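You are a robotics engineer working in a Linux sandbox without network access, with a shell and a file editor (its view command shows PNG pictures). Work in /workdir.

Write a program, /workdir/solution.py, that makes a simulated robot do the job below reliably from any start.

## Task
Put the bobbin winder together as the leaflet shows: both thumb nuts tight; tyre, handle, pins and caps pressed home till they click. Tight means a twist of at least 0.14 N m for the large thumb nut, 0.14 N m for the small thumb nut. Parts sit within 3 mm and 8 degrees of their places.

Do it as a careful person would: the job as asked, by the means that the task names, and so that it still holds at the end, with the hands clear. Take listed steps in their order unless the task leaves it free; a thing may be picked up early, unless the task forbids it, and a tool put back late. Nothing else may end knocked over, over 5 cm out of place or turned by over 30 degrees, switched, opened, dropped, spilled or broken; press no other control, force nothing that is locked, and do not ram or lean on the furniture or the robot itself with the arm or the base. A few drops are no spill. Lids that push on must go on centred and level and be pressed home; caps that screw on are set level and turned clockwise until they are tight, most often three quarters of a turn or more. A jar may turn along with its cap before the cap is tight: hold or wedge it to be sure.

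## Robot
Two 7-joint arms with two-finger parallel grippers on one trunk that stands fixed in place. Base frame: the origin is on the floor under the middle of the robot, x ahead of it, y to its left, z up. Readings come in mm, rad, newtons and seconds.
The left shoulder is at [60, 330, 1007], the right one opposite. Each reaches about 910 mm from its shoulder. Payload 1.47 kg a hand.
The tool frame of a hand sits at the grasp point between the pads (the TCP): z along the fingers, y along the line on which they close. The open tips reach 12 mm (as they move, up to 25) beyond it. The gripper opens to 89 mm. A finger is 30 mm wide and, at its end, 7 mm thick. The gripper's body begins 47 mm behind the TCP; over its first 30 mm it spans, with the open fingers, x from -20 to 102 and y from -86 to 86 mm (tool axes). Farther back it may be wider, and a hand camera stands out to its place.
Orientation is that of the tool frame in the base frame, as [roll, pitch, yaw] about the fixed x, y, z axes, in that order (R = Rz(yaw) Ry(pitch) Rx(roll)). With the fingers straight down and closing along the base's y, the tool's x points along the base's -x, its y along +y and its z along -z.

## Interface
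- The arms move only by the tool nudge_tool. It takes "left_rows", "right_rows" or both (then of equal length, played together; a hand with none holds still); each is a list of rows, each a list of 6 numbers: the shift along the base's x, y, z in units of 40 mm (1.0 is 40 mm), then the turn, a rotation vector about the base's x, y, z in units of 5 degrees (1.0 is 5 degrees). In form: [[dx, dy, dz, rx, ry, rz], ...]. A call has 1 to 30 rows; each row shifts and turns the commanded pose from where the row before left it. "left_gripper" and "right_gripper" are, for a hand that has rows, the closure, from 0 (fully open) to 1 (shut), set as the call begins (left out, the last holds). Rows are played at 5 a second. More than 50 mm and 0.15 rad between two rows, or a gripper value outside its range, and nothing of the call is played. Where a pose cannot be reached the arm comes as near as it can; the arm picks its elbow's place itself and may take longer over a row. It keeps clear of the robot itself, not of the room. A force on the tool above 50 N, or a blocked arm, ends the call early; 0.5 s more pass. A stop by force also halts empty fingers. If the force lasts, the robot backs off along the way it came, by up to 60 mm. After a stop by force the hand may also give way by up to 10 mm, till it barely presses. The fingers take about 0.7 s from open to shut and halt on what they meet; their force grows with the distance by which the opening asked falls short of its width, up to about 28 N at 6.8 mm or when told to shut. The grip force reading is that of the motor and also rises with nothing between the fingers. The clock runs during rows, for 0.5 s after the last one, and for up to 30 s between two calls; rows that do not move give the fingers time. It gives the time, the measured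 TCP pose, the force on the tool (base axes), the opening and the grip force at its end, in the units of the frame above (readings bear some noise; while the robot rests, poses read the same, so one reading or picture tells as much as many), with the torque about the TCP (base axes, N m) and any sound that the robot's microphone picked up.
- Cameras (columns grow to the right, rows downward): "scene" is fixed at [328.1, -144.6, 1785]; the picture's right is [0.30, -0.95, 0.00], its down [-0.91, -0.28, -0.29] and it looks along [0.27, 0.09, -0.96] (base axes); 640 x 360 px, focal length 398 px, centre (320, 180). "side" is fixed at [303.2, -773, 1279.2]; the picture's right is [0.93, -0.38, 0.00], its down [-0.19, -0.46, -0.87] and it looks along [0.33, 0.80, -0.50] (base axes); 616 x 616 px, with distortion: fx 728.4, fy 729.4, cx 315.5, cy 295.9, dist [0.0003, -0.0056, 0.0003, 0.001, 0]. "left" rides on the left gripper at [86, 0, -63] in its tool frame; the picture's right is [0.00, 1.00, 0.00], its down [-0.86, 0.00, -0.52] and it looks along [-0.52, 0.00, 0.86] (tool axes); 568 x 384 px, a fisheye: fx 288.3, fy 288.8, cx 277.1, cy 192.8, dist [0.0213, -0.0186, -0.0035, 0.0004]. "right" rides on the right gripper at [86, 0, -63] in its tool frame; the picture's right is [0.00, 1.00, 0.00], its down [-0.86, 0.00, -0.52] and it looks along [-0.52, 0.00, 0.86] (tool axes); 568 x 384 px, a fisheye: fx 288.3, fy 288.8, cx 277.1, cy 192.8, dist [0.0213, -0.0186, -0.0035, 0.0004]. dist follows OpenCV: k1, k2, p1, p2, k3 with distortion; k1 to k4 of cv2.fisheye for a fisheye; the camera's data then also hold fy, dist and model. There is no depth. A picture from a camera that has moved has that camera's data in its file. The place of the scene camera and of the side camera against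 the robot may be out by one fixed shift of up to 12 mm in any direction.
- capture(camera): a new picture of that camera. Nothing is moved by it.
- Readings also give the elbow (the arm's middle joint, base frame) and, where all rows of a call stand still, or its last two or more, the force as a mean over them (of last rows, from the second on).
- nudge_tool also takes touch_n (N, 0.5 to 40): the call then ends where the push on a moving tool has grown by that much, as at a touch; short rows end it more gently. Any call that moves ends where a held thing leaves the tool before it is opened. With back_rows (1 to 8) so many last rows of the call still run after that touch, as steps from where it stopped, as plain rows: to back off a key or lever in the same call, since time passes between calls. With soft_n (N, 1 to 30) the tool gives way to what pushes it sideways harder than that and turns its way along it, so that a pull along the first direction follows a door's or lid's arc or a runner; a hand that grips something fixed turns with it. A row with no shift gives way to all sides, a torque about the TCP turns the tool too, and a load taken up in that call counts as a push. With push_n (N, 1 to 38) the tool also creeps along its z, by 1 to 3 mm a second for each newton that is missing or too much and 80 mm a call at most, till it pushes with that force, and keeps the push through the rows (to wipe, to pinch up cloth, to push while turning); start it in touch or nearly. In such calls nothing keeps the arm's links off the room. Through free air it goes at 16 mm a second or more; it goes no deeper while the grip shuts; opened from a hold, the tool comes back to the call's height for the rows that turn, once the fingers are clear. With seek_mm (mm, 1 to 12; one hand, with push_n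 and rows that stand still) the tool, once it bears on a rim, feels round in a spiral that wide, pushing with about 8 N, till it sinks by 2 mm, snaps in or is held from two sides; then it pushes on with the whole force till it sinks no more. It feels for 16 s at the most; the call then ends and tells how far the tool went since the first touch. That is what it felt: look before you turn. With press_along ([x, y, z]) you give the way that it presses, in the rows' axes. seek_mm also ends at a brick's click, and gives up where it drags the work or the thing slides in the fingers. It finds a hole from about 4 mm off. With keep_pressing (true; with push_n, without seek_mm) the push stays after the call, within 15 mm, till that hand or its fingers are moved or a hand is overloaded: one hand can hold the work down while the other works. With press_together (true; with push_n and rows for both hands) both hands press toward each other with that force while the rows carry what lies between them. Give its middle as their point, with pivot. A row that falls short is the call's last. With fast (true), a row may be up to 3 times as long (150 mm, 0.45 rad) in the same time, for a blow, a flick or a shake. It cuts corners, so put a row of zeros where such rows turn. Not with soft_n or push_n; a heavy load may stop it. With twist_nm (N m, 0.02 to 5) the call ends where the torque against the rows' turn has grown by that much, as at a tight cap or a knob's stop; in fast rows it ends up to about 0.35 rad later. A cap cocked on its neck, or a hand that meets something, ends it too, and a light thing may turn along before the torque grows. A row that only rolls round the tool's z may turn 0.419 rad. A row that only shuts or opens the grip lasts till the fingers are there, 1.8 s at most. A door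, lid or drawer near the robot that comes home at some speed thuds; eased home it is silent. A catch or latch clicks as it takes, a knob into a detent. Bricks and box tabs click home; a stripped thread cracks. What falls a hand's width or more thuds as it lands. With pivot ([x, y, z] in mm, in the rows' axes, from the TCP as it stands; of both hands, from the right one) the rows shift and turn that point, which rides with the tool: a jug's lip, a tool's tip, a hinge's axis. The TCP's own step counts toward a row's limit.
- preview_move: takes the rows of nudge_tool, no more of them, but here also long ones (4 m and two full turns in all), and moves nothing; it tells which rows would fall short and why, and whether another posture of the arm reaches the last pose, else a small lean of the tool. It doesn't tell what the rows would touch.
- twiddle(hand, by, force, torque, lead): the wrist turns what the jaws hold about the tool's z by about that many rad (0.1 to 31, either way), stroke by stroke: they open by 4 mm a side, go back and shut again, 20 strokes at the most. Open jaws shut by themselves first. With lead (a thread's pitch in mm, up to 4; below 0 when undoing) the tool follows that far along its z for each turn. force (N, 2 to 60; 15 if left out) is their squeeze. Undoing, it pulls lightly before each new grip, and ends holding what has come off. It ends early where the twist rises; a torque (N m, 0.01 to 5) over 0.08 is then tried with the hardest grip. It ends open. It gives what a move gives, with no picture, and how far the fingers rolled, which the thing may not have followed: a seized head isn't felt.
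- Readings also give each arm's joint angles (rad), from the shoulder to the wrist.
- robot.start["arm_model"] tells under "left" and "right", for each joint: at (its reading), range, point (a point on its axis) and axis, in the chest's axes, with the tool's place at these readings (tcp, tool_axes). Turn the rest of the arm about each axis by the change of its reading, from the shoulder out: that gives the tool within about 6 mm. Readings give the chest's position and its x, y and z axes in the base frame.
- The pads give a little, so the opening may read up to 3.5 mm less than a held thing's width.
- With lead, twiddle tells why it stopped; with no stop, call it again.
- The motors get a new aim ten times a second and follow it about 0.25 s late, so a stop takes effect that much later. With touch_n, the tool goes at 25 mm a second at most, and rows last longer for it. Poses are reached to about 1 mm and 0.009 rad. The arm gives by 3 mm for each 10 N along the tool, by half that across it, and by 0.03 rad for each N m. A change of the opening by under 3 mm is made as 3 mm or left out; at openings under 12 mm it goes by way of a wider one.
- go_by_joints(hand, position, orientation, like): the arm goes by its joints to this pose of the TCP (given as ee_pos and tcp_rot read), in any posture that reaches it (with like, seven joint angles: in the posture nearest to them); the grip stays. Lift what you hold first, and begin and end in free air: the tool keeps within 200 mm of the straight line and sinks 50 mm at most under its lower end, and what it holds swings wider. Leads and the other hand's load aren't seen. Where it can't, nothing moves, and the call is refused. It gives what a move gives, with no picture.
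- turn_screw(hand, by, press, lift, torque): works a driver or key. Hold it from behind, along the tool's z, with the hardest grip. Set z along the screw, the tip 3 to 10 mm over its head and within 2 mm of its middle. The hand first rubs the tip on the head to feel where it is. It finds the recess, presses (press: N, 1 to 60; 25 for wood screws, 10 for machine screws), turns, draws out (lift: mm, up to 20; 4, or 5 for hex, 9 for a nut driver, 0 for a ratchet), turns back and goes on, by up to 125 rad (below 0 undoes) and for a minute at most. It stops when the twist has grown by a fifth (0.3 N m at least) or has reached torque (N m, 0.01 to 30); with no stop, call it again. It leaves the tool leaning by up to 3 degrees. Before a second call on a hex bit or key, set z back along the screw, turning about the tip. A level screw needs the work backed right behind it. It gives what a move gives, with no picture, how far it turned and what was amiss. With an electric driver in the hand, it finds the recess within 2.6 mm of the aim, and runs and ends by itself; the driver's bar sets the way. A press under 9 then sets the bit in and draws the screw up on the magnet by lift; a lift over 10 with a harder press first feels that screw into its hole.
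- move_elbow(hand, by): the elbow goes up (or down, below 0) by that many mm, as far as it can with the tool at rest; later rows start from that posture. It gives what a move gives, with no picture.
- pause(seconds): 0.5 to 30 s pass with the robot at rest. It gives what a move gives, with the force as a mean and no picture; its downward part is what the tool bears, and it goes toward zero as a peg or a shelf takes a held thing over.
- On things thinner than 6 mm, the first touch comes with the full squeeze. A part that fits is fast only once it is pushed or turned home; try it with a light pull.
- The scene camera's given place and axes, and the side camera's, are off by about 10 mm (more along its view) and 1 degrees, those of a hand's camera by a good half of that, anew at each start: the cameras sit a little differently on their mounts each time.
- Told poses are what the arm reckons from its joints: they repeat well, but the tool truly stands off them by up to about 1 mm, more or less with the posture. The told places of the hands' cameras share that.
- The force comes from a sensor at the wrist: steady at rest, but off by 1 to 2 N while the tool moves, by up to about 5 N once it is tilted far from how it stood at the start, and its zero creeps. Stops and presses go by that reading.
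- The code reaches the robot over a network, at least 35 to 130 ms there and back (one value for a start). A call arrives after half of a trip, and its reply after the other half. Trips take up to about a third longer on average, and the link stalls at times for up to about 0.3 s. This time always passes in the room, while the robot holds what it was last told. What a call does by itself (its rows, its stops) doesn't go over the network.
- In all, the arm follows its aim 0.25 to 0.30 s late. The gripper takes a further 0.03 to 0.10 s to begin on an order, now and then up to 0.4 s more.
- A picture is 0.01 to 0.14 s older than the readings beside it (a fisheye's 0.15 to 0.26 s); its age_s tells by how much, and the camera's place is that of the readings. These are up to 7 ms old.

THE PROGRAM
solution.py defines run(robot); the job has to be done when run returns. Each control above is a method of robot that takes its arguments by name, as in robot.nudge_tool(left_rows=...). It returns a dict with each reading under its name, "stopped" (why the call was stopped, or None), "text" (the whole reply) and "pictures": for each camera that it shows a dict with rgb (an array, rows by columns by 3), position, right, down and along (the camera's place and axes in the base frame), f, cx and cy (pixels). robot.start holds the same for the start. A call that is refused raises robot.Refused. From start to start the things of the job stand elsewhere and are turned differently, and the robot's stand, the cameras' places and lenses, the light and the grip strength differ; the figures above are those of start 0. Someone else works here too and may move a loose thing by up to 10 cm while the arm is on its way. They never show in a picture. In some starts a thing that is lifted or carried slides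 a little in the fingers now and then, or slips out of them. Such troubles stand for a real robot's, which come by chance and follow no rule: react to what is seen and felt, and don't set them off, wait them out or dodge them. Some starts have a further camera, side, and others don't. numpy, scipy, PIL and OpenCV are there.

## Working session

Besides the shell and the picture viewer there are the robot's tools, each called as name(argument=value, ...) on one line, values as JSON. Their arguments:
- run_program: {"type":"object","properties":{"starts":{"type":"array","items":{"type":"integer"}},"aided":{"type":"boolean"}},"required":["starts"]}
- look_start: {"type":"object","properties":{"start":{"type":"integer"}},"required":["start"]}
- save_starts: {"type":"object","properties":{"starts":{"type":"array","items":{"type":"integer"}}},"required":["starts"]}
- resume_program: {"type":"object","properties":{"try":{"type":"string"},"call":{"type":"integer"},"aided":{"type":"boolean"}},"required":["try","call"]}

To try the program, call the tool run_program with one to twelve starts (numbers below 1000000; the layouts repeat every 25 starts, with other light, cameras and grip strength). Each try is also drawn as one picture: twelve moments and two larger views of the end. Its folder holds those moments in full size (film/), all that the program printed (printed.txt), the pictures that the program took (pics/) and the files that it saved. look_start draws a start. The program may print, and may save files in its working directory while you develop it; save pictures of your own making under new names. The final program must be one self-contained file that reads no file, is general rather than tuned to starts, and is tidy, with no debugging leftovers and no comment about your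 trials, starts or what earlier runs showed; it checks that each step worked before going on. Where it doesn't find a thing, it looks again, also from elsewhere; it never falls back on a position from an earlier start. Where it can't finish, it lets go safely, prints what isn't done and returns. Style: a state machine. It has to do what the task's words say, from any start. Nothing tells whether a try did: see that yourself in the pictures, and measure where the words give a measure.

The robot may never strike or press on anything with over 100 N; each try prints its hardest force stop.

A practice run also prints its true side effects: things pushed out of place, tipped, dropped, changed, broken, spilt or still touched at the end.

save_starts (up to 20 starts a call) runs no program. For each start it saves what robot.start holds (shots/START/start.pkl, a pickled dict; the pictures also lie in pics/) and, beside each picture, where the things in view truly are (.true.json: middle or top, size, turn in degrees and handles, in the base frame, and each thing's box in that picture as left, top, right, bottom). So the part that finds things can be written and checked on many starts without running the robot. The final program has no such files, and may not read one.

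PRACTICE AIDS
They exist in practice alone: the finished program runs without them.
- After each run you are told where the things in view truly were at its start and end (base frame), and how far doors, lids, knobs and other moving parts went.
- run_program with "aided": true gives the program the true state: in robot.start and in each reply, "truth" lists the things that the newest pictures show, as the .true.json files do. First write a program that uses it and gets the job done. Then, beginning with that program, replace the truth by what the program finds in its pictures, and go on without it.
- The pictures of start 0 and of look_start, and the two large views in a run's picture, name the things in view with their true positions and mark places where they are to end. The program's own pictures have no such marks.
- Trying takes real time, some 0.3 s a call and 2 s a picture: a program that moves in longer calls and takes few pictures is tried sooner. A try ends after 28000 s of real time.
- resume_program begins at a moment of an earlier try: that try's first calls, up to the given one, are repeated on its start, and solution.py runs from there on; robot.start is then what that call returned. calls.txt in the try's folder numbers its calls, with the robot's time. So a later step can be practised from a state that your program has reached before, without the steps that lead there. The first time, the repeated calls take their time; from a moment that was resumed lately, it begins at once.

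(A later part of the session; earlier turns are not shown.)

```bash
cd /workdir && cat src/s80_job.py
```

```text
from s70_plan import *
# ----------------------------------------------------------------------------
# The job, as a state machine
# ----------------------------------------------------------------------------

# Views for calibrating: shift from the base's middle toward the arm, lean, roll and distance.
CALIBRATION_VIEWS = ((0, 31, 0, 230), (40, 20, 70, 200), (40, 15, 130, 190), (0, 48, 0, 200),
                     (40, 20, -70, 200), (40, 15, -130, 190), (50, 15, 0, 190))
SEAT_SLACK = 1.5        # the hand is planned to stop this far short of the seat
LEAST_TWIST, AMPLE_TWIST = 0.16, 0.2    # N m
LIGHT_PUSH, HELD_PUSH, PUSH = 7.0, 24.0, 37.0
PRESS_AIMS = (0.0, 1.2, -1.2)           # tried in turn: a push off its middle cocks a cap, and then it does not catch
CRANK_SLACK = 3.5
MOST_SETBACKS, MOST_SURVEYS, MOST_LOOKS, MOST_MOVES = 14, 6, 30, 20     # for each step
MOST_FLIPS, MOST_TURNS = 4, 10


class State(Enum):
    CALIBRATE = auto()      # find the base, and from it how each camera sits on its hand
    SURVEY = auto()         # map the table and find the loose parts
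    INSPECT = auto()        # look closely at the part that is next
    PLAN = auto()           # choose a grip, or a neighbour that has to go first
    PICK = auto()
    SET_DOWN = auto()       # leave the part on the table, to be gripped anew
    FIT = auto()            # bring the part onto its post
    PRESS = auto()
    SCREW = auto()
    VERIFY = auto()
    TURN_WHEEL = auto()     # bring the crank to where the leaflet shows it
    RECOVER = auto()
    LEAVE = auto()
    END = auto()


class Job:
    """Each state is the method of the same name, which returns the next state or raises a Setback."""

    def __init__(self, robot):
        self.arms = [Arm(robot, side) for side in ('left', 'right')]
        self.arm = self.arms[0]     # the one that is away from home
        self.room = None
        self.steps = list(LEAFLET)  # still to do
        self.finds = []
        self.errands = []           # finds to be moved aside first
        self.target = self.carry = None
        self.proud = 0.0            # how far the part on its post still is above its seat
        self.seated = False         # whether the hand has felt it go home
        self.pin_lean = np.zeros(3)
        self.flaws = []
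        self.count = Counter()

    def run(self, state=State.CALIBRATE):
        while state is not State.END:
            HOOKS.get('state', lambda *a: 0)(self, state)  #DEV
            try:
                state = getattr(self, state.name.lower())()
            except Exception as setback:
                HOOKS.get('error', lambda *a: 0)(setback)  #DEV
                print(f'Setback in {state.name}: {setback}')
                self.count['setbacks'] += 1
                beyond = self.count['setbacks'] - MOST_SETBACKS
                state = State.RECOVER if beyond <= 0 else State.LEAVE if beyond <= 3 else State.END
        undone = '; '.join(self.flaws + [f'the {step.kind.name} is not fitted' for step in self.steps])
        print(f'Not done: {undone}.' if undone else 'The bobbin winder is put together.')

    @property
    def step(self):
        return self.steps[0]

    # --- helpers

    def planner(self, body):
        return Planner(self.arms, self.room, body, self.count['misses'])

    def use(self, arm):
        """Gives the table to this arm."""
        if arm is not self.arm:
            self.arm.travel(self.arm.home, self.room)
        self.arm = arm
        return arm

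    def spend(self, what, most):
        """Counts an attempt, and tells whether it is still allowed in this step."""
        self.count[what] += 1
        return self.count[what] <= most

    def sort_finds(self):
        """Decides what each find is, and enters the likely ones in the room."""
        identify(self.finds, [step.kind for step in self.steps if step not in self.room.fitted])
        self.room.loose = [find.body for find in self.finds if find.kind or find.best.score > CLEAR_SCORE]

    def replace_find(self, old, new):
        self.finds = [find for find in self.finds + [new] if find not in (old, None)]
        self.errands = [new if find is old else find for find in self.errands if new or find is not old]
        self.sort_finds()

    def note(self, body):
        """Enters a part whose place is known, and gives its find."""
        find = Find({body.kind: Sighting(body, 1.0, 1.0, CLEAR_SCORE)})
        self.replace_find(None, find)
        return find

    def track_base(self, view, point):
        """Brings the base to where this view sees it, most exactly at this point; gives the shift there.

        A close view is trusted with small shifts only.
        """
        base = self.room.base
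        spot = base.into(point) * [1, 1, 0]
        seen, count = base_in_view(view, base)
        seen, found = levelled(seen, spot), search_base(view, [base.p[2]])
        if (norm((found.p - base.p)[:2]) > 8 if found else count < 18) and self.spend('searches', 2):
            self.find_base_anew()
            raise Setback('the base was not seen where it had been')
        if count >= 45 and norm(seen.out(spot) - base.out(spot)) < 4:
            self.room.slide_base(base.toward(seen, min((count - 30) / 45, 1)))
        log('   base', count, self.room.base.p, round(heading(self.room.base.rot[:, 0]), 2))  #DEV
        return self.room.base.out(spot) - base.out(spot)

    def find_base_anew(self):
        self.arm.travel(self.arm.home, self.room)
        base = self.locate_base(self.arm, [self.room.base.p[2]])
        if norm(base.p[:2] - self.room.base.p[:2]) > 3:
            self.room.slide_base(base)

    def close_views(self, body):
        """Two close views of the body, by the arm that is at work if it is not much the farther one."""
        planner = self.planner(body)
        for arm in sorted(self.arms, key=lambda arm: norm(arm.joints.shoulder - body.centre) - 60 * (arm is self.arm)):
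            poses = planner.viewpoints(arm)
            if poses:
                self.use(arm)
                views = []
                for pose in sorted(poses, key=lambda pose: norm(rotvec_of(pose.rot @ arm.pose.rot.T))):
                    arm.travel(pose, self.room, 0)
                    views.append(arm.look())
                return views
        return []

    def hover(self, stance, aside=0):
        """Brings the hand over a body on the base, and gives the stance's pose as the base is seen from there."""
        arm = self.use(stance.arm)
        arm.travel(stance.pose.shifted(UP * (HOVER + self.proud) + aside), self.room, stance.opening)
        return stance.pose.shifted(self.track_base(arm.look(), stance.body.centre))

    def finishing(self):
        """The state that follows once the part is on its post."""
        return State.SCREW if self.step.finish is Finish.SCREW and not self.seated else State.VERIFY

    def step_done(self):
        print(f'Fitted: {self.steps.pop(0).kind.name}')
        self.count.clear()
        self.seated, self.proud = False, 0.0
        return State.INSPECT if self.steps else State.LEAVE

    # --- getting to know the place

    def calibrate(self):
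        for arm in self.arms:
            if not arm.is_at(arm.home):
                arm.swing(arm.home, arm.joints.posture(arm.home, 0)[0])
            arm.open_to(0)
        for arm in self.arms:
            if not arm.calibrated:
                self.calibrate_camera(self.use(arm))
        return State.SURVEY

    def locate_base(self, arm, heights):
        """Looks for the base from high up, from one place after the other."""
        for ahead, aside in ((620, -200), (620, 50), (470, -200), (470, 50), (560, -400)):
            pose = aimed(arm.joints.shoulder + [ahead, arm.sign * aside, -250], hand_frame(0, 31), 380)
            arm.swing(pose, arm.joints.posture(pose, 0)[0])
            base = search_base(arm.look(), heights)
            if base:
                return base
        raise Setback('the base is not in sight')

    def calibrate_camera(self, arm):
        base = self.locate_base(arm, arm.joints.shoulder[2] - 250 + np.array([0, -30, 30, -60, 60, -90]))
        room, views = Room(base), []
        for aside, lean, roll, distance in CALIBRATION_VIEWS:
            point = base.p + [0, arm.sign * aside, 0]
            poses = [aimed(point, hand_frame(arm.joints.azimuth(point), lean + more, roll), distance)
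                     for more in range(0, 30, 5)]
            poses = [pose.shifted(UP * max(base.p[2] + 100 - pose.p[2], 0)) for pose in poses]
            pose = next((pose for pose in poses if arm.posture(pose, room)[0] is not None), None)
            if pose:
                arm.travel(pose, room)
                views.append(arm.look())
        _, base, trusted = calibrate(views, base)
        if not trusted:
            raise Setback(f'the pictures of the {arm.side} camera do not agree')
        room = Room(faced(base, views))
        arm.mount, base, _ = calibrate(views, room.base, self.feel_height(arm, room))
        arm.cast = colour_cast([view.correct(arm.mount) for view in views], base)
        log('  calibrated', arm.side, arm.mount, base.p, room.base.p)  #DEV
        if self.room is None:
            self.room = Room(base)
        else:
            gap = self.room.base.p - base.p
            arm.offset = gap if norm(gap) < 4 else gap * UP
            self.room.move_base(base.shifted(arm.offset))
        arm.calibrated = True
        arm.rest()

    def feel_height(self, arm, room):
        """Touches bare places of the base with the finger tips, and gives its height, or None."""
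        for spot in ((-38, 15 * arm.sign - 10), (38, -25)):
            point = room.base.out([*spot, 0])
            rot = hand_frame(arm.joints.azimuth(point), 20 if spot[0] > 0 else 15)
            pose = Pose(point - rot @ [-PAD_HALF, 0, tip_reach(0)], rot)
            if arm.posture(pose, room)[0] is not None:
                arm.travel(pose.shifted(UP * HOVER), room)
                arm.descend(pose.shifted(UP * 5), 4, 0)
                if not arm.stopped:
                    arm.shift(-UP * 10, pace=0.5, touch_n=3)
                touched = arm.stopped
                arm.rest()
                height = arm.pose.out(hand_points(arm.width)[0])[:, 2].min()
                arm.rise(HOVER + 10)
                if touched and abs(height - point[2]) < 4:
                    return height
        return None

    def survey(self):
        if not self.spend('surveys', MOST_SURVEYS):
            return State.LEAVE
        room, views = self.room, []
        if self.finds or room.fitted:
            self.find_base_anew()
        other = self.count['surveys'] % 2 == 0
        for arm in sorted(self.arms, key=lambda arm: arm is not self.arm):
            views += self.sweep_table(self.use(arm), other)
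        mosaic = Mosaic(views, room)
        area = map_room(views, mosaic, room)
        kinds = [step.kind for step in self.steps if step not in room.fitted]
        self.finds = find_parts(views, mosaic, area, room, kinds)
        self.sort_finds()
        HOOKS.get('survey', lambda *a: 0)(self, views)  #DEV
        self.errands = [find for find in self.finds if find.kind and self.will_be_shut_in(find.body)]
        return State.INSPECT

    def sweep_table(self, arm, other):
        """Views from above of the arm's half of the table; `other` takes them from between the usual places."""
        room, relief, views = self.room, self.room.overview(), []
        for row, aside in enumerate(range(0 if other else 60, 600, 140)):
            for ahead in ((-225, -110, 10) if other else (-170, -50, 70))[::-1 if row % 2 else 1]:
                point = np.array([room.base.p[0] + ahead, room.base.p[1] + arm.sign * aside, room.table])
                pose = aimed(point, hand_frame(arm.joints.azimuth(point) / 2, 31), 200 if other else 220)
                pose = pose.shifted(UP * max(32 - relief.gap(pose.out(arm.cloud(0)), 12), 0))
                if arm.posture(pose, room)[0] is not None:
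                    arm.travel(pose, room, 0)
                    views.append(arm.look())
        return views

    def will_be_shut_in(self, body):
        """Whether the parts that go on the base before this one will make it much harder to grip."""
        if norm(body.centre - self.room.base.p) > 280:
            return False
        later = copy.copy(self.room)
        earlier = itertools.takewhile(lambda step: step.kind is not body.kind, LEAFLET)
        later.fitted = {step: self.room.seat_of(step) for step in earlier}
        cost = Planner(self.arms, later, body).grasp_cost()
        return cost > 6 and cost > Planner(self.arms, self.room, body).grasp_cost() + 2.5

    # --- fetching a part

    def inspect(self):
        kind = self.step.kind
        choices = [find for find in self.finds if find.kind is kind]
        needed = sum(step.kind is kind for step in self.steps)
        if self.seated and sum(find.claim(kind) > 0.85 for find in choices) < needed:
            self.room.fitted[self.step] = self.room.seat_of(self.step)
            self.sort_finds()
            return self.step_done()
        self.seated = False
        best = max(choices, key=lambda find: find.claim(kind), default=None)
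        if best is None or best.trust < 0.3 and self.count['surveys'] < MOST_SURVEYS:
            return State.SURVEY
        self.target = self.look_closely(self.errands[-1] if self.errands else self.rival(best) or best)
        if self.target in self.errands or self.target and self.target.kind is kind and not self.rival(self.target):
            return State.PLAN
        return State.INSPECT if self.spend('looks', MOST_LOOKS) else State.LEAVE

    def rival(self, find):
        """If this find is doubtful even from near by: another one that might be the part, and has had no close look."""
        kind = self.step.kind
        rivals = [other for other in self.finds if not other.close and other.kind is None and other.claim(kind) > 0.25]
        doubtful = find.close and find.claim(kind) < 0.75
        return max(rivals, key=lambda other: other.claim(kind)) if doubtful and rivals else None

    def look_closely(self, old):
        """Replaces the find by what close views show there, which may be nothing."""
        views = self.close_views(old.body)
        new = find_again(old, views, self.room, [step.kind for step in self.steps])
        HOOKS.get('inspect', lambda *a: 0)(self, old, new, views)  #DEV
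        if new:
            sightings = {kind: seen for kind, seen in new.sightings.items() if new.claim(kind) > 0.45}
            new = Find(sightings, close=True, trust=old.trust) if sightings else None
        self.replace_find(old, new)
        if new and new.kind is WHEEL:
            new.body.crank = find_crank(new.body, views, False, range(0, 360, 2))[0]
        return new

    def plan(self):
        if not self.spend('moves', MOST_MOVES):
            return State.LEAVE
        body = self.target.body
        planner = self.planner(body)
< truncated lines 310-358 >
...tre=body.centre + shift).moved(arm.pose.inverse())
        arm.held.centre[1], arm.held.axis = 0, unit(arm.held.axis * ([0, 1, 0] if take.grip.endwise else [1, 0, 1]))
        self.replace_find(self.target, None)
        arm.lift(self.room)
        on_base = (np.abs(self.room.base.into(self.carry.put.body.centre)[:2]) < BASE_HALF).all()
        return State.FIT if on_base else State.SET_DOWN

    def set_down(self):
        self.lay_down(self.carry.put)
        return State.INSPECT

    def lay_down(self, put):
        arm = self.arm
        arm.carry(put.pose.shifted(UP * HOVER), self.room)
        arm.descend(put.pose.shifted(-UP * 3), 2.5, 9)
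        body = replace(put.body, centre=np.r_[arm.load().centre[:2], put.body.centre[2]])
        if angle(body.axis, UP) < body.shape.tipping:
            rise = body.shape.height / 2 - body.shape.depth(body.axis)
            body = replace(body, centre=body.centre + UP * rise, axis=UP)
        arm.open_to(put.opening)
        self.note(body)
        arm.rise(HOVER)

    # --- mounting it

    def fit(self):
        arm, step = self.arm, self.step
        arm.clicked = False
        for reach in (1.5, 2.8, 4.0):
            zero = self.line_up()
            if self.thread_on(zero, reach):
                break
        else:
            raise Setback(f'the {step.kind.name} does not go onto its place')
        if step.post is SPOOL_SOCKET and step.kind is not SPOOL_PIN:
            arm.glide(self.poised(self.foot_height()), pace=0.5)    # the pin has play in its socket: draw it upright
        arm.descend(self.poised(step.seat - 3, False), 4, 9)
        if step.finish is Finish.CLICK:
            arm.bear_down(zero, HELD_PUSH, self.poised(step.seat - 1.5).p[2])
        elif step.finish is Finish.REST and self.foot_height() > step.seat + 2.5:
            arm.bear_down(zero, LIGHT_PUSH, self.poised(step.seat + 1).p[2])
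        self.proud = max(self.foot_height() - step.seat, 0)
        self.seated = step.finish is Finish.REST and self.proud < 4
        self.room.fitted[step] = replace(self.room.seat_of(step), crank=arm.load().crank)
        self.release(self.carry.put.opening)
        return self.finishing()

    def release(self, opening):
        """Takes the hand off the part on its post; a catch may click as late as that."""
        try:
            self.arm.open_to(opening)
            self.arm.rise(HOVER)
        finally:
            self.seated |= self.step.finish is Finish.CLICK and self.arm.clicked

    def thread_on(self, zero, reach):
        """Dabs the part at its post, then at places round it, and tells whether it has found its way on."""
        arm, entry = self.arm, self.step.entry
        rim, aim = entry, self.pin_lean * (self.step.post is SPOOL_SOCKET)
        for offset in [aim] + [aim + reach * level(yaw) for yaw in range(0, 360, 360 // int(4 * reach))]:
            arm.glide_free(self.poised(rim + 3).shifted(offset), pace=5)
            arm.descend(self.poised(entry - 4).shifted(offset), 4, 8)
            rim = max(rim, self.foot_height())
            if arm.stopped:
                arm.bear_down(zero, LIGHT_PUSH, self.poised(entry - 3.5).p[2])
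            if arm.clicked or self.foot_height() < max(rim - 3.5, entry - 2.8):
                return True
            arm.shift(UP * (rim + 3 - self.foot_height()), pace=5)
        return False

    def line_up(self):
        """Holds the part over its post, looks at both, and brings it down to just above the entry."""
        arm, step, room, put = self.arm, self.step, self.room, self.carry.put
        seat = room.seat_of(step)
        top = max(room.relief(seat.centre, 80).under(seat.points()).max(), room.base.p[2] + step.entry)
        pose = put.pose.shifted(seat.centre - put.body.centre + UP * (top + 14 - seat.foot[2]))
        if norm((pose.p - arm.pose.p)[:2]) < 8 and arm.is_at(pose, 60):
            arm.glide(pose)
        else:
            arm.carry(pose, room)
        view = arm.look()
        self.track_base(view, seat.centre)
        if step.post is CRANK_POST:
            crank, match = find_crank(room.part(WHEEL), [view], False, np.arange(-8, 8.1, 0.5))
            log('   crank', heading(room.part(WHEEL).crank), heading(crank), match)  #DEV
            room.part(WHEEL).crank = crank if match > 0.25 else room.part(WHEEL).crank
        self.look_in_hand(view)
        zero = arm.force
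        arm.glide_free(self.poised(top + 8 - room.base.p[2]), pace=5)
        return zero

    def look_in_hand(self, view):
        """Corrects where the part sits between the fingers, also if it has slid."""
        arm, load = self.arm, self.arm.load()
        patch = Patch(view, load.centre, load.shape.size + 16)
        closing = arm.pose.rot[:, 1]
        was_up = arm.pose.rot @ self.carry.take.pose.rot[2]
        sideways = unit(cross(closing, was_up))
        frame = np.array([sideways, closing, cross(sideways, closing)]).T
        fit = refine(load.shape, [patch], Fit(load.centre, load.axis), spread=(2, 0.7, 0.5), lean=1, frame=frame)
        slid = max((refine(load.shape, [patch], Fit(load.centre - UP * down, load.axis), spread=(1.5, 0.7, 1.5), lean=1,
                           frame=frame) for down in (-3, 0, 3, 6, 9)), key=lambda fit: fit.evidence)
        show(patch, load.shape, fit, 'held'); log('   held', fit.centre - load.centre, '%.1f m %.2f' % (angle(fit.axis, load.axis), fit.match), 'slid', slid.centre - load.centre, '%.1f m %.2f' % (angle(slid.axis, load.axis), slid.match))  #DEV
        if slid.match > fit.match + (0.12 if norm(slid.centre - load.centre) > 4 else 0.25):
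            fit = slid
        if fit.match > 0.2:
            arm.held = replace(load, centre=fit.centre, axis=fit.axis).moved(arm.pose.inverse())

    def poised(self, height, centred=True):
        """The tool's pose that holds the part upright with its foot this high over the base, by default at its post."""
        load, seat = self.arm.load(), self.room.seat_of(self.step)
        upright = self.arm.pose.turned(turn_between(load.axis, UP), load.foot)
        return upright.shifted((seat.foot + UP * (height - self.step.seat) - load.foot) * [centred, centred, 1])

    def foot_height(self):
        return self.arm.load().foot[2] - self.room.base.p[2]

    def press(self):
        seat, seen = self.room.fitted[self.step], self.target.body
        outward = PRESS_AIMS[self.count['presses'] % len(PRESS_AIMS)]
        self.count['presses'] += 1
        stance = self.planner(seat).press()
        if not stance:
            raise Setback(f'the fingers cannot get at the {seat.kind.name}')
        log('  press', stance)  #DEV
        lean = seen.axis * [1, 1, 0]
        home = self.hover(stance, lean * seat.shape.height)
        home = home.shifted(outward * unit(home.rot[:, 2] * [1, 1, 0]) - UP * PRESS_START)
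        arm, anchor = self.arm, home.p
        arm.clicked, zero = False, arm.force
        arm.descend(home.shifted(lean * seat.kind.push_face[0] - UP * 3), 4, self.proud + 8)
        if seat.kind.stem:
            arm.shift(UP * 1.5)
            arm.grip(seat.kind.stem, seat.kind.name)
            closing, anchor = arm.pose.rot[:, 1], None
            arm.shift(np.zeros(3), closing * (rotvec_of(turn_between(seen.axis, UP)) @ closing),
                      pivot=(seen.foot - arm.pose.p).tolist())
        arm.bear_down(zero, PUSH, home.p[2] - 3, anchor)
        self.proud = 0.0
        self.release(stance.opening)
        return State.VERIFY

    def screw(self):
        step, nut = self.step, self.room.fitted[self.step]
        stance = self.planner(nut).sweep(105)
        if not stance:
            raise Setback(f'the fingers cannot get at the {nut.kind.name}')
        log('  sweep', stance.sweep, stance)  #DEV
        start, arm = self.hover(stance), self.arm
        arm.descend(start.shifted(UP * self.proud), 4)
        feed = step.pitch * stance.sweep / 360
        for stroke in range(int((self.proud + 3 * step.pitch) / feed)):
            for _ in range(2):
                if not arm.is_at(start.shifted(UP * self.proud), 1.0):
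                    arm.orbit(start.shifted(UP * self.proud), nut.centre + UP * self.proud)
            zero = arm.force, arm.torque
            arm.grip(stance.grip.width, nut.kind.name)
            arm.shift(-UP * (feed + (stroke < 2)), [0, 0, -stance.sweep], pivot=(nut.centre - arm.pose.p).tolist(),
                      twist_nm=0.12)
            self.proud = max(self.proud - feed, 0)
            self.seated = bool(arm.stopped) and self.tighten(nut, zero)
            arm.open_to(stance.opening)
            if self.seated:
                break
        arm.rise(HOVER)
        return State.VERIFY

    def tighten(self, nut, zero):
        """Turns on in small steps till the twist is ample or the fingers slip; tells whether the nut is tight."""
        arm, twists = self.arm, [0.0]
        for _ in range(16):
            twists.append((arm.torque - zero[1] + cross(arm.pose.p - nut.centre, arm.force - zero[0]) / 1000)[2])
            log('   twist %.3f' % twists[-1])  #DEV
            if np.mean(twists[-2:]) > AMPLE_TWIST:
                return True
            arm.shift(np.zeros(3), [0, 0, -2], pivot=(nut.centre - arm.pose.p).tolist())
        return np.median(twists[-8:]) > LEAST_TWIST

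    def verify(self):
        step, room = self.step, self.room
        seat = room.fitted[step]
        views = self.close_views(seat)
        if not views:
            raise Setback(f'no camera gets near the {seat.kind.name}')
        self.track_base(views[-1], seat.centre)
        if step.post in (WHEEL_POST, CRANK_POST) and room.part(WHEEL):
            wheel = room.part(WHEEL)
            crank, match = find_crank(wheel, views, step.post is CRANK_POST, np.arange(0, 360, 1.5))
            log('   crank', wheel.crank is not None and heading(wheel.crank), heading(crank), match)  #DEV
            wheel.crank = crank if match > 0.2 else wheel.crank
            seat.centre = room.seat_of(step).centre
        seen = find_on_post(step, seat, views)
        HOOKS.get('verify', lambda *a: 0)(self, seat, seen, views)  #DEV
        self.proud = max(seen.body.centre[2] - seat.centre[2], 0)
        if seen.match < 0.24 or seen.colour < 0.15 or seen.body.centre[2] < seat.centre[2] - 3:
            del room.fitted[step]
            return State.SURVEY
        if step.finish is Finish.SCREW and not (self.seated and self.proud < 3):
            self.seated = False
            raise Setback(f'the {step.kind.name} is not tight yet')
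        most_presses = len(PRESS_AIMS) * (1 if step.kind.reversible else 2)
        if step.finish is Finish.CLICK and not self.seated and self.count['presses'] < most_presses:
            self.target = Find({step.kind: seen})
            return State.PRESS
        if self.proud > (3 if not self.seated else 6 if step.finish is Finish.REST else np.inf):
            if self.spend('doubts', 1):
                raise Setback(f'the {step.kind.name} does not seem to be all the way down')
            return self.take_back(seen.body, Planner.aside)
        if step.finish is Finish.CLICK and not self.seated and step.kind.reversible and self.spend('flips', MOST_FLIPS):
            return self.take_back(seat, Planner.turn_over)  # its faces look alike, but only one of them catches
        if step.post in (WHEEL_POST, CRANK_POST) and room.part(WHEEL) and abs(self.crank_error()) > CRANK_SLACK:
            if self.spend('turns', MOST_TURNS):
                return State.TURN_WHEEL
            if step.kind is HANDLE:
                self.flaws.append('the crank does not point as in the leaflet')
        if step.finish is Finish.CLICK and not self.seated:
            self.flaws.append(f'the {step.kind.name} has not clicked')
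        if step.kind in (SPOOL_PIN, FELT, SPOOL):
            self.pin_lean = find_pin_tip(room.part(SPOOL_PIN), 9 if step.kind is SPOOL else 50, views)
        if step.kind is SPOOL and norm(find_felt(room.part(FELT), seat, views)) > 4:
            self.flaws.append('the felt pad has slid aside under the spool')
        return self.step_done()

    def take_back(self, body, plan):
        """Has the step's part lifted off its post and laid down by this plan, to be fitted anew."""
        del self.room.fitted[self.step]
        self.seated, self.count['presses'], self.count['doubts'] = False, 0, 0
        self.target = self.note(body)
        self.carry = plan(self.planner(body))
        return State.PICK if self.carry else State.INSPECT

    def crank_error(self):
        return wrap(heading(self.room.part(WHEEL).crank) - heading(self.room.base.rot[:, 0]) - CRANK_HEADING)

    def turn_wheel(self):
        wheel, error = self.room.part(WHEEL), self.crank_error()
        stance = self.planner(wheel).sweep(abs(error))
        if not stance:
            self.count['turns'] = MOST_TURNS
            return State.VERIFY
        log('  wheel', error, stance.sweep, stance)  #DEV
        by = -np.clip(error, -stance.sweep, stance.sweep)
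        if by > 0:
            stance = replace(stance, pose=stance.pose.turned(turn([0, 0, -stance.sweep]), wheel.centre))
        self.proud = 0.0
        pose, arm = self.hover(stance), self.arm
        arm.descend(pose, 4)
        if not arm.is_at(pose, 2.5):
            raise Setback('the fingers met something on their way to the hub')
        arm.grip(stance.grip.width, 'hub')
        arm.shift(np.zeros(3), [0, 0, by], pivot=(wheel.centre - arm.pose.p).tolist(), twist_nm=0.5)
        wheel.crank = turn([0, 0, by]) @ wheel.crank
        arm.open_to(stance.opening)
        arm.rise(HOVER)
        return State.VERIFY

    # --- when things go wrong, and at the end

    def let_go(self):
        """Takes the hand up and away, leaves what it holds on the table, and brings the arm home."""
        arm = self.arm
        if arm.gripping and arm.held is None:
            arm.open_to(arm.width + 6)
        if arm.pose.p[2] < arm.home.p[2] - 20:
            arm.shift(UP * 50, pace=10)
        if arm.held is not None:
            self.lay_down(self.planner(arm.held).put_down(arm) or self.carry.take)
        if self.room:
            arm.travel(arm.home, self.room)

    def recover(self):
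        self.let_go()
        if not all(arm.calibrated for arm in self.arms):
            return State.CALIBRATE
        if self.target in self.finds:
            self.target.trust /= 2
            self.sort_finds()
        lost, self.arm.lost, seat = self.arm.lost, None, self.room.seat_of(self.step)
        self.count['misses'] += lost is None
        if lost and lost.kind is seat.kind and norm((lost.centre - seat.centre)[:2]) < 12:
            self.room.fitted[self.step] = seat
            return State.VERIFY
        return self.finishing() if self.step in self.room.fitted else State.INSPECT

    def leave(self):
        self.let_go()
        for arm in self.arms:
            arm.open_to(OPEN)
        return State.END


def run(robot):
    Job(robot).run()
```

View /tmp/a.png

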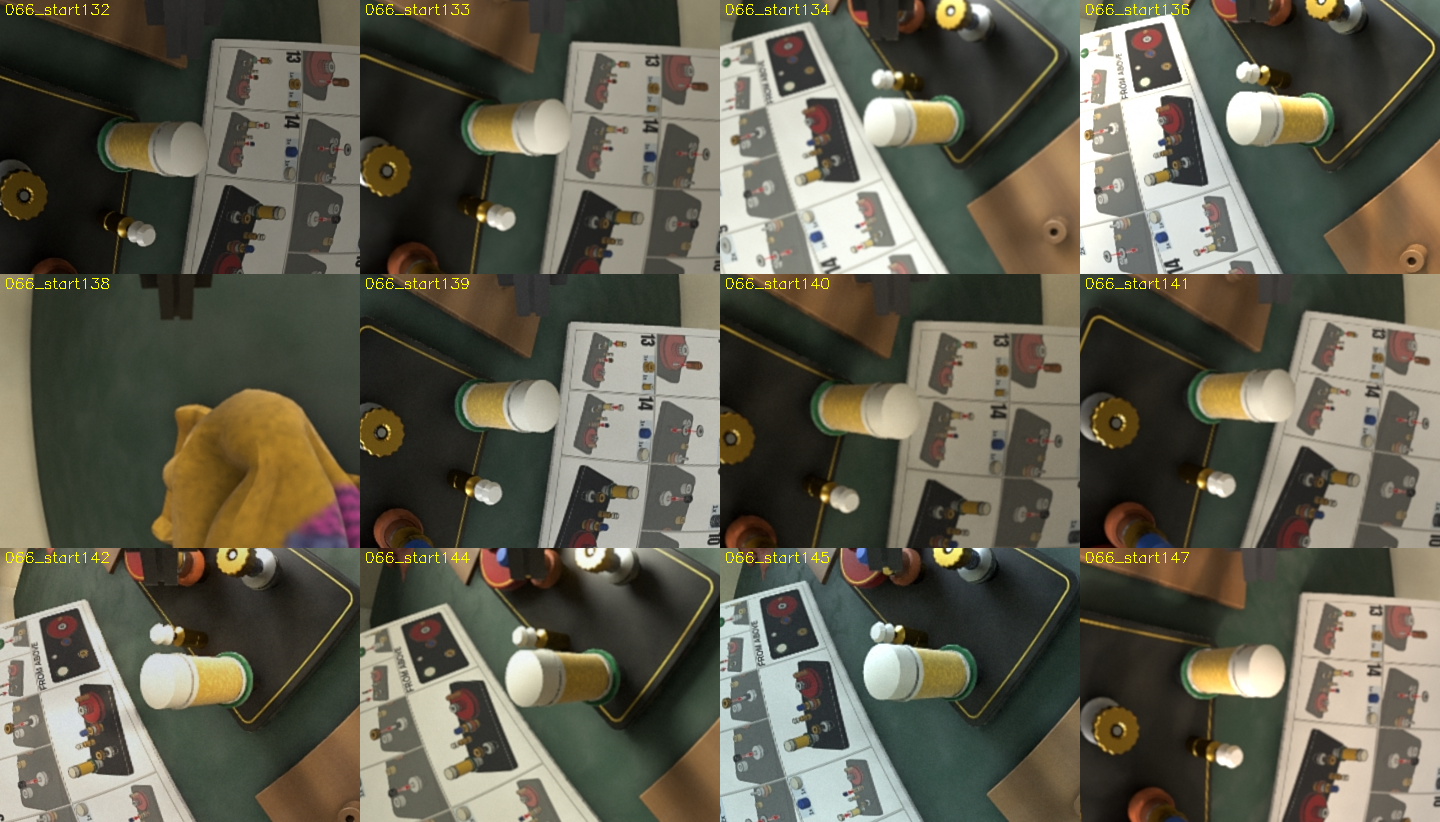

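```bash
cd /workdir && cat src/s60_arm.py && cat src/s25_parts.py
```

```text
from s50_find import *
# ----------------------------------------------------------------------------
# One arm
# ----------------------------------------------------------------------------

CAMERA = np.array([86.0, 0.0, -63.0])
SIGHT = np.array([-0.517, 0.0, 0.856])
LINK_FLOOR = 85.0
LIFT_OFF, CLEARANCE, HOVER = 10.0, 30.0, 45.0
BRINK = 75.0    # the strip along the table's edge from which a falling part may go overboard
STRIDE = 0.8    # rad: the most that a joint turns in one go, since the tool may sag on a longer swing
STILL = np.zeros(6)
LIFTS = ((0, 0), (25, 25), (25, 0), (0, 25), (50, 50), (50, 0), (0, 50), (80, 80), (120, 120))   # at each end of a way


class Setback(Exception):
    """A move did not work out as planned."""


class Arm:
    """An arm with its latest readings, its camera, and the part that it holds (in the tool's frame)."""

    def __init__(self, robot, side):
        self.robot, self.side = robot, side
        self.sign = 1 if side == 'left' else -1
        self.joints = Kinematics(robot.start['arm_model'][side], np.array(robot.start['chest position']))
        self.home = Pose(self.joints.shoulder + [340, self.sign * 150, 15], hand_frame(self.sign * 20, 0))
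        self.mount = np.zeros(6)
        self.cast = np.zeros(2, np.float32)
        self.offset = np.zeros(3)   # from this arm's own reckoning to the room's
        self.held = self.lost = None
        self.gripping = self.clicked = self.calibrated = False
        self.read(robot.start)

    def read(self, reply):
        def value(name):
            return np.array(reply[f'{self.side}_{name}'], float)

        self.pose = Pose(value('ee_pos') + self.offset, Rotation.from_euler('xyz', value('tcp_rot')).as_matrix())
        self.angles, self.force, self.torque = value('joint angles'), value('wrist_force'), value('torque')
        self.width = float(value('gripper_width'))
        self.stopped = reply.get('stopped')
        self.clicked |= bool(re.search('heard:.*(snap|click)', reply.get('text', '')))

    def call(self, control, **arguments):
        self.read(getattr(self.robot, control)(**arguments))
        if self.held is not None and (self.width < 3 or 'left the tool' in str(self.stopped)):
            self.lost, self.held = self.load(), None
            raise Setback(f'the {self.lost.kind.name} slipped out of the fingers')

    def play(self, rows, width=None, **options):
        """Plays rows of shifts (mm) and turns (degrees)."""
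        options[f'{self.side}_rows'] = (np.array(rows) / [40, 40, 40, 5, 5, 5]).tolist()
        if width is not None:
            options[f'{self.side}_gripper'] = float(np.clip(1 - width / OPEN, 0, 1))
        self.call('nudge_tool', **options)

    def shift(self, by, rotvec=(0, 0, 0), pace=25.0, **options):
        count = int(np.clip(np.ceil(max(norm(by) / pace, norm(rotvec) / 8)), 1, 30))
        self.play([np.r_[by, rotvec] / count] * count, **options)

    def glide(self, pose, **options):
        """Goes to the pose in a straight line."""
        self.shift(pose.p - self.pose.p, rotvec_of(pose.rot @ self.pose.rot.T), **options)

    def orbit(self, pose, hub):
        """Goes to the pose so that the point which ends at the hub goes straight."""
        pivot = self.pose.rot @ pose.into(hub)
        self.shift(hub - self.pose.p - pivot, rotvec_of(pose.rot @ self.pose.rot.T), pivot=pivot.tolist())

    def descend(self, pose, touch, slow=6.0):
        """Comes down to the pose, the last few millimetres slowly, and stops at a touch."""
        if self.pose.p[2] > pose.p[2] + slow + 1:
            self.glide(pose.shifted(UP * slow), pace=5, touch_n=touch + 2)
            if self.stopped:
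                return
        self.glide(pose, pace=1.0, touch_n=touch)

    def bear_down(self, zero, most, floor, anchor=None):
        """Pushes down till a click, this force or this height, and eases off again.

        The outstretched arm yields by about a millimetre for each newton, and outward by a third of that. The tool
        gives way to side forces, so that the push stays straight, or else keeps near the anchor.
        """
        rot, way = self.pose.rot, np.zeros(6)
        inward = -level(self.joints.azimuth(self.pose.p))
        for count in range(30):
            force = self.force - zero
            if self.clicked or force[2] > most or self.pose.p[2] < floor:
                break
            down = 0 if norm(force[:2]) > 2.5 and count % 3 else min(most + 1 - force[2], 4 if force[2] > 1.5 else 2.5)
            move = 0.3 * force * [1, 1, 0] + down * (0.3 * inward * (force[2] > 1.5) - UP)
            if anchor is not None and force[2] > 3:
                move += np.clip(0.8 * (anchor - self.pose.p), -2, 2) * [1, 1, 0]
            step = np.r_[move, 0.7 * rotvec_of(rot @ self.pose.rot.T)]
            self.shift(step[:3], step[3:], pace=2.5)
            if self.stopped:
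                return
            way += step
        share = np.clip((self.force[2] - zero[2]) / max(-way[2], 1), 0, 1)
        if share * way[2] < -1.5:
            self.shift(-share * way[:3], -share * way[3:], pace=6)

    def rise(self, height, pace=12.0):
        """Goes straight up by this much."""
        self.glide_free(self.pose.shifted(UP * height), pace=pace)

    def lift(self, room):
        """Lifts the held part; one that lay at the table's edge is also drawn in over the table."""
        inside = self.drawn_in(room)
        self.rise(LIFT_OFF if inside else HOVER, pace=8)
        if inside:
            self.glide_free(inside, pace=12)

    def drawn_in(self, room):
        """Where a lift that slants away from the table's edge ends; None if it is not needed or not free."""
        wanted = min(room.front + BRINK - self.load().centre[0], 60)
        for inward in (wanted, wanted / 2) if wanted > 15 else ():
            end = self.pose.shifted(np.array([inward, 0, HOVER]))
            way = np.linspace(UP * LIFT_OFF, end.p - self.pose.p, 11)[1:]
            angles = self.posture(end, room)[0]
            if angles is not None and np.abs(angles - self.angles).max() < 0.5:
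                if room.overview().gap(self.pose.out(self.cloud()) + way[:, None], 5).min() > 5:
                    return end
        return None

    def glide_free(self, pose, **options):
        """Glides through what should be free air."""
        for _ in range(2):
            self.glide(pose, **options)
            if self.is_at(pose, 5) or self.stopped and 'left the tool' not in self.stopped:
                break
        if not self.is_at(pose, 6):
            raise Setback(f'the {self.side} arm fell short: {self.stopped}')

    def follow(self, way):
        """Goes through these poses, a row for each, as far as the arm gets."""
        rows = [np.r_[b.p - a.p, rotvec_of(b.rot @ a.rot.T)] for a, b in zip(way, way[1:])]
        for first in range(0, len(rows), 30):
            if self.is_at(way[first], 10):
                self.play(rows[first:first + 30])

    def stride(self, pose, angles):
        """Goes to the pose in short swings, which keep to the way of evenly turning joints."""
        count = 2 + int(np.abs(angles - self.angles).max() / STRIDE)
        stops = self.joints.way(self.pose, self.angles, angles, count)[1:-1] + [pose]
        for stop, like in zip(stops, np.linspace(self.angles, angles, count)[1:]):
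            self.swing(stop, like)

    def swing(self, pose, angles):
        """Goes to the pose by the joints; if the robot declines, by rows along the same way."""
        try:
            self.call('go_by_joints', hand=self.side, position=(pose.p - self.offset).tolist(), like=angles.tolist(),
                      orientation=Rotation.from_matrix(pose.rot).as_euler('xyz').tolist())
        except self.robot.Refused:
            self.follow(self.joints.way(self.pose, self.angles, angles, 61))
        if self.stopped or not self.is_at(pose, 15):
            raise Setback(f'the {self.side} arm was stopped on its way: {self.stopped}')

    def open_to(self, width):
        self.held, self.gripping = None, False
        if abs(self.width - width) > 1.5:
            self.play([STILL], width)

    def grip(self, width, name):
        """Shuts the jaws on something that should be this wide."""
        self.gripping = True
        self.play([STILL], 0)
        if not width - 5 < self.width < width + 2.5:
            raise Setback(f'the fingers did not get hold of the {name}')

    def rest(self):
        self.call('pause', seconds=0.5)

    def look(self):
        self.rest()
        picture = self.robot.capture(camera=self.side)['pictures'][self.side]
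        picture = {**picture, 'position': picture['position'] + self.offset}
        return View(picture, self.pose, self.width, self.cast).correct(self.mount)

    def is_at(self, pose, within=3.0):
        return norm(pose.p - self.pose.p) < within and norm(rotvec_of(pose.rot @ self.pose.rot.T)) < within

    def load(self):
        """The held part, in the room's frame."""
        return self.held.moved(self.pose)

    def cloud(self, width=None):
        """Points of the hand and of what it holds, in the tool's frame; also those at this other opening."""
        carried = [] if self.held is None else [self.held.points()[::15]]
        return np.concatenate([*hand_points(self.width), *carried, *([] if width is None else hand_points(width))])

    def posture(self, pose, room):
        return self.joints.posture(pose, room.table + LINK_FLOOR)

    def strain(self, pose, room):
        """How hard it is for the arm to take this pose, and to come to it from above."""
        return max(self.posture(pose.shifted(UP * up), room)[1] for up in (0, HOVER + 20))

    def travel(self, pose, room, width=None):
        """Goes to a pose in free air: straight up if need be, across by the joints, and straight down.

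        The jaws are set to the width once they are clear of everything.
        """
        legs = self._set_out(pose, room, width)
        if not legs:
            self.unwind()
            legs = self._set_out(pose, room, width)
        if not legs:
            raise Setback(f'the {self.side} arm finds no free way')
        if width is not None:
            self.open_to(width)
        for stop, angles in legs:
            if not self.is_at(stop, 2) or np.abs(angles - self.angles).max() > 0.25:
                self.stride(stop, angles)
        if not self.is_at(pose, 1.5):
            self.glide_free(pose)

    def _set_out(self, pose, room, width):
        """Climbs to where a free way to the pose begins, and gives its legs; or None."""
        goal = self.posture(pose, room)[0]
        wide = goal is not None and np.abs(goal - self.angles).max() > STRIDE
        relief, cloud, origin = room.overview(), self.cloud(width), self.pose

        def gap(place):
            return relief.gap(place.out(cloud), 12)

        for clearance, (rise, fall) in itertools.product([2 * CLEARANCE, CLEARANCE] if wide else [CLEARANCE], LIFTS):
            start = origin.shifted(UP * (rise + max(clearance - gap(origin), 0)))
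            end = pose.shifted(UP * (fall + max(clearance - gap(pose), 0)))
            if self._legs(start, self.angles, end, room, gap):
                self.climb(start, room)
                legs = gap(self.pose) > 5 and self._legs(self.pose, self.angles, end, room, gap)
                if legs:
                    return legs
        return None

    def unwind(self):
        """Gets out of a cramped posture: straight up, straight home, and there into the usual posture."""
        self.shift(UP * max(self.home.p[2] - self.pose.p[2], 0))
        self.glide(self.home)
        self.swing(self.home, self.joints.posture(self.home, 0)[0])

    def carry(self, pose, room):
        """Travels with a part: low, straight and at an easy pace, so that it would not fall far or off the table."""
        goal = self.posture(pose, room)[0]
        if goal is not None:
            ends = self.load().centre, pose.out(self.held.centre)
            way = self.joints.way(self.pose, self.angles, goal, 21)
            turning = 20 * max(norm(rotvec_of(b.rot @ a.rot.T)) for a, b in zip(way, way[1:]))
            count = 3 + int(max(norm(ends[1] - ends[0]) / 18, turning / 7.5))
            way = [Pose(centre - place.rot @ self.held.centre, place.rot) for centre, place
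                   in zip(np.linspace(*ends, count), self.joints.way(self.pose, self.angles, goal, count))]
            relief, cloud = room.overview(), self.cloud()
            needs = np.array([max(CLEARANCE - relief.gap(place.out(cloud), 12), 0) for place in way])
            ramps = 20 * np.maximum(np.abs(np.arange(count) - np.arange(count)[:, None]) - 1, 0)
            way = [place.shifted(UP * lift) for place, lift in zip(way, (needs - ramps).max(1))]
            self.climb(way[0], room)
            self.follow(way)
            log('   carried', count, 'lift %.0f' % needs.max(), 'off %.1f' % norm(self.pose.p - way[-1].p), 'dq', self.angles - goal, self.stopped)  #DEV
        self.travel(pose, room)

    def climb(self, pose, room):
        """Goes up to the pose; by the joints if the straight way ends at a joint's stop."""
        if not self.is_at(pose):
            self.glide(pose)
        angles = self.posture(pose, room)[0]
        if not self.is_at(pose, 8) and angles is not None and np.abs(angles - self.angles).max() < 0.8:
            self.swing(pose, angles)

    def _legs(self, start, angles, end, room, gap, splits=2):
        """Stops on a way by the joints that sags little and stays free, or None."""
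        goal = self.posture(end, room)[0]
        if goal is None:
            return None
        way = self.joints.way(start, angles, goal, 25)
        sag = min(start.p[2], end.p[2]) - min(place.p[2] for place in way)
        stray = np.linalg.norm([place.p for place in way] - np.linspace(start.p, end.p, len(way)), axis=1).max()
        if sag < 35 and stray < 150 and min(map(gap, way)) > min(20, gap(start) - 1):
            return [(end, goal)]
        halfway = (start.p + end.p + 2 * way[12].p) / 4
        middle = Pose(np.r_[halfway[:2], max(start.p[2], end.p[2]) + 10], way[12].rot)
        for inward in (0, 50) if splits else ():
            stop = middle.shifted(-inward * level(self.joints.azimuth(middle.p)))
            stop = stop.shifted(UP * max(CLEARANCE - gap(stop), 0))
            first = self._legs(start, angles, stop, room, gap, splits - 1)
            second = first and self._legs(stop, first[-1][1], end, room, gap, splits - 1)
            if second:
                return first + second
        return None


def aimed(point, rot, distance, sight=SIGHT):
    """The tool's pose that has this point on a line of sight of its camera, by default in the picture's middle."""
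    return Pose(point - rot @ (CAMERA + distance * sight), rot)
from s20_shape import *
# ----------------------------------------------------------------------------
# The kit
# ----------------------------------------------------------------------------


class Colour(Enum):
    """The logarithms of red and of blue over green, against the black of the base, and how much they vary."""

    STEEL = (0.0, -0.02, 0.14)
    CREAM = (-0.02, -0.06, 0.12)
    DARK = (-0.05, 0.07, 0.19)
    BRASS = (0.22, -0.75, 0.25)
    RED = (0.98, -0.04, 0.28)
    ORANGE = (0.52, -0.29, 0.13)
    BEECH = (0.40, -0.34, 0.11)
    BOARD = (0.25, -0.26, 0.13)
    GREEN = (-0.73, -0.41, 0.25)
    BLUE = (-0.24, 0.61, 0.25)

    def likeness(self, hue):
        return np.exp(-0.5 * ((hue - np.float32(self.value[:2])) ** 2).sum(-1) / self.value[2] ** 2)


@dataclass(eq=False)
class Kind:
    """A kind of part: its shape, the stretch of its height that may be gripped, and its colours."""

    name: str
    shape: Shape
    band: tuple
    colours: tuple
    reversible: bool = False
    push_face: tuple = None     # height of the face that is pressed, and the opening of the jaws for it
    stem: float = 0.0           # width of a stem above that face, by which the jaws keep the part upright


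def mirrored(half, height):
    """A profile whose upper half mirrors this lower half."""
    return Shape(half + [(r, height - z) for r, z in reversed(half)])


def rod(radius, height, chamfer):
    return Shape([(0, 0), (radius, 0), (radius, height - chamfer), (radius - chamfer, height), (0, height)])


def tube(bore, radius, height):
    return mirrored([(bore, 0), (radius, 0)], height)


SPACER = Kind('spacer', tube(4.3, 9.9, 10), (0.7, 9.3), (Colour.BRASS,), True)
SPINDLE = Kind('bobbin spindle', Shape([(4.4, 0), (13, 0), (13, 2), (10, 2), (10, 19.7), (8.5, 21.2), (2.4, 21.2),
                                        (2.4, 42.2), (1.7, 43), (0, 43), (0, 17), (4.4, 17)]),
               (4, 19.7), (Colour.STEEL,))
TYRE = Kind('rubber tyre', mirrored([(10.1, 0), (13.8, 0), (15, 2.2)], 9), (2.2, 6.8), (Colour.ORANGE,), True, (9, 22))
WHEEL = Kind('drive wheel', Shape([(4.2, 0), (10, 0), (10, 1), (44, 1), (45, 2), (45, 11), (44, 12), (14.8, 12),
                                   (14.8, 24), (4.2, 24)]), (14, 24), (Colour.RED,))
LARGE_NUT = Kind('large thumb nut', Shape([(3.8, 0), (8, 0), (8, 4), (12.9, 4), (12.9, 14), (3.8, 14)]),
                 (4, 14), (Colour.STEEL,))
HANDLE = Kind('crank handle', Shape([(2.8, 0), (8, 0), (8, 13.5), (9, 26), (8, 33), (4, 36), (0, 36), (0, 15),
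                                     (2.8, 15)]), (17, 31), (Colour.BEECH,), False, (36, 0))
DISC = Kind('tension disc', mirrored([(3.6, 0), (6, 0), (13, 1.3)], 5), (1.3, 3.7), (Colour.STEEL,), True)
SPRING = Kind('tension spring', tube(4.7, 6.5, 12), (0, 12), (Colour.DARK,), True)
SMALL_NUT = Kind('small thumb nut', Shape([(3.1, 0), (7, 0), (7, 3.3), (10.8, 3.3), (10.8, 13), (3.1, 13)]),
                 (3.3, 13), (Colour.BRASS,))
SPOOL_PIN = Kind('spool pin', Shape([(0, 0), (1.8, 0), (2.5, 0.8), (2.5, 12), (11, 12), (11, 22), (2.5, 22),
                                     (2.5, 78), (1.7, 79), (0, 79)]), (12, 22), (Colour.STEEL,), False, (22, 14), 5)
GUIDE = Kind('thread guide', Shape([(0, 0), (1.5, 0), (2.2, 0.8), (2.2, 11.7), (7, 11.7), (7, 26.7), (2.8, 29.2),
                                    (2.8, 33.7), (4, 33.7), (7, 36.2), (4.8, 40.2), (7, 44.2), (4.5, 47.7),
                                    (0, 47.7)]), (11.7, 26.7), (Colour.BRASS, Colour.CREAM), False, (47.7, 0))
FELT = Kind('felt pad', tube(3.9, 16.8, 4), (0, 4), (Colour.GREEN,), True)
BOBBIN = Kind('brass bobbin', mirrored([(2.9, 0), (10, 0), (10, 0.8), (3.7, 0.8)], 12), (0, 12), (Colour.BRASS,), True)
SPOOL = Kind('cotton spool', mirrored([(3.4, 0), (14.1, 0), (14.1, 3.2), (13.1, 3.2)], 43), (28, 43),
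             (Colour.CREAM, Colour.BRASS), True)
BOBBIN_CAP = Kind('bobbin cap', Shape([(2.6, 0), (8, 0), (8, 11.7), (5, 15), (0, 15), (0, 10), (2.6, 10)]),
                  (0, 11.7), (Colour.BLUE,), False, (15, 0))
SPOOL_CAP = Kind('spool cap', Shape([(2.6, 0), (13.1, 0), (13.1, 10.4), (0, 10.4), (0, 8), (2.6, 8)]),
                 (0, 10.4), (Colour.CREAM,), False, (10.4, 0))

CRANK_PIN = rod(2.5, 14, 0.7)
CRANK_RADIUS = 33.0
WHEEL_FACE = 12.0

# What stands on the base, in the frame of its top.
WHEEL_POST, SPINDLE_POST, TENSION_POST = (0.0, -60.0), (0.1, 0.6), (-32.0, 58.0)
GUIDE_SOCKET, SPOOL_SOCKET = (40.0, 40.0), (30.0, 92.0)
CRANK_HEADING = -90.0
CRANK_POST = tuple(WHEEL_POST + CRANK_RADIUS * level(CRANK_HEADING)[:2])
FIXTURES = {
    WHEEL_POST: rod(4, 47.2, 1.2),
    SPINDLE_POST: rod(4, 25.6, 1.2),
    TENSION_POST: Shape([(0, 0), (8.8, 0), (8.8, 10), (3, 10), (3, 42.4), (2.1, 43.4), (0, 43.4)]),
    GUIDE_SOCKET: Shape([(2.6, 0), (7, 0), (7, 11.6), (6.4, 12.2), (2.6, 12.2)]),
    SPOOL_SOCKET: Shape([(3.1, 0), (9, 0), (9, 11.5), (8.4, 12.1), (3.1, 12.1)]),
}


class Finish(Enum):
    REST = auto()
    CLICK = auto()
    SCREW = auto()


@dataclass(eq=False)
class Step:
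    """Where a part goes: the heights of its foot over the base as it first meets its place, and when it is home."""

    kind: Kind
    post: tuple
    entry: float
    seat: float
    finish: Finish = Finish.REST
    pitch: float = 0.0


LEAFLET = (
    Step(SPACER, SPINDLE_POST, 25.6, 0),
    Step(SPACER, WHEEL_POST, 47.2, 0),
    Step(SPINDLE, SPINDLE_POST, 25.6, 10),
    Step(TYRE, SPINDLE_POST, 31.2, 12.3, Finish.CLICK),
    Step(WHEEL, WHEEL_POST, 47.2, 10),
    Step(LARGE_NUT, WHEEL_POST, 47.2, 34, Finish.SCREW, 1.25),
    Step(HANDLE, CRANK_POST, 36, 22, Finish.CLICK),
    Step(DISC, TENSION_POST, 43.4, 10),
    Step(DISC, TENSION_POST, 43.4, 15),
    Step(SPRING, TENSION_POST, 43.4, 20),
    Step(SMALL_NUT, TENSION_POST, 43.4, 32, Finish.SCREW, 1.0),
    Step(SPOOL_PIN, SPOOL_SOCKET, 12.1, 0, Finish.CLICK),
    Step(GUIDE, GUIDE_SOCKET, 12.2, 0.5, Finish.CLICK),
    Step(FELT, SPOOL_SOCKET, 79, 22),
    Step(SPOOL, SPOOL_SOCKET, 79, 26),
    Step(BOBBIN, SPINDLE_POST, 53, 31.2),
    Step(BOBBIN_CAP, SPINDLE_POST, 53, 43.2, Finish.CLICK),
    Step(SPOOL_CAP, SPOOL_SOCKET, 79, 69, Finish.CLICK),
)
KINDS = tuple(dict.fromkeys(step.kind for step in LEAFLET))  #DEV
```

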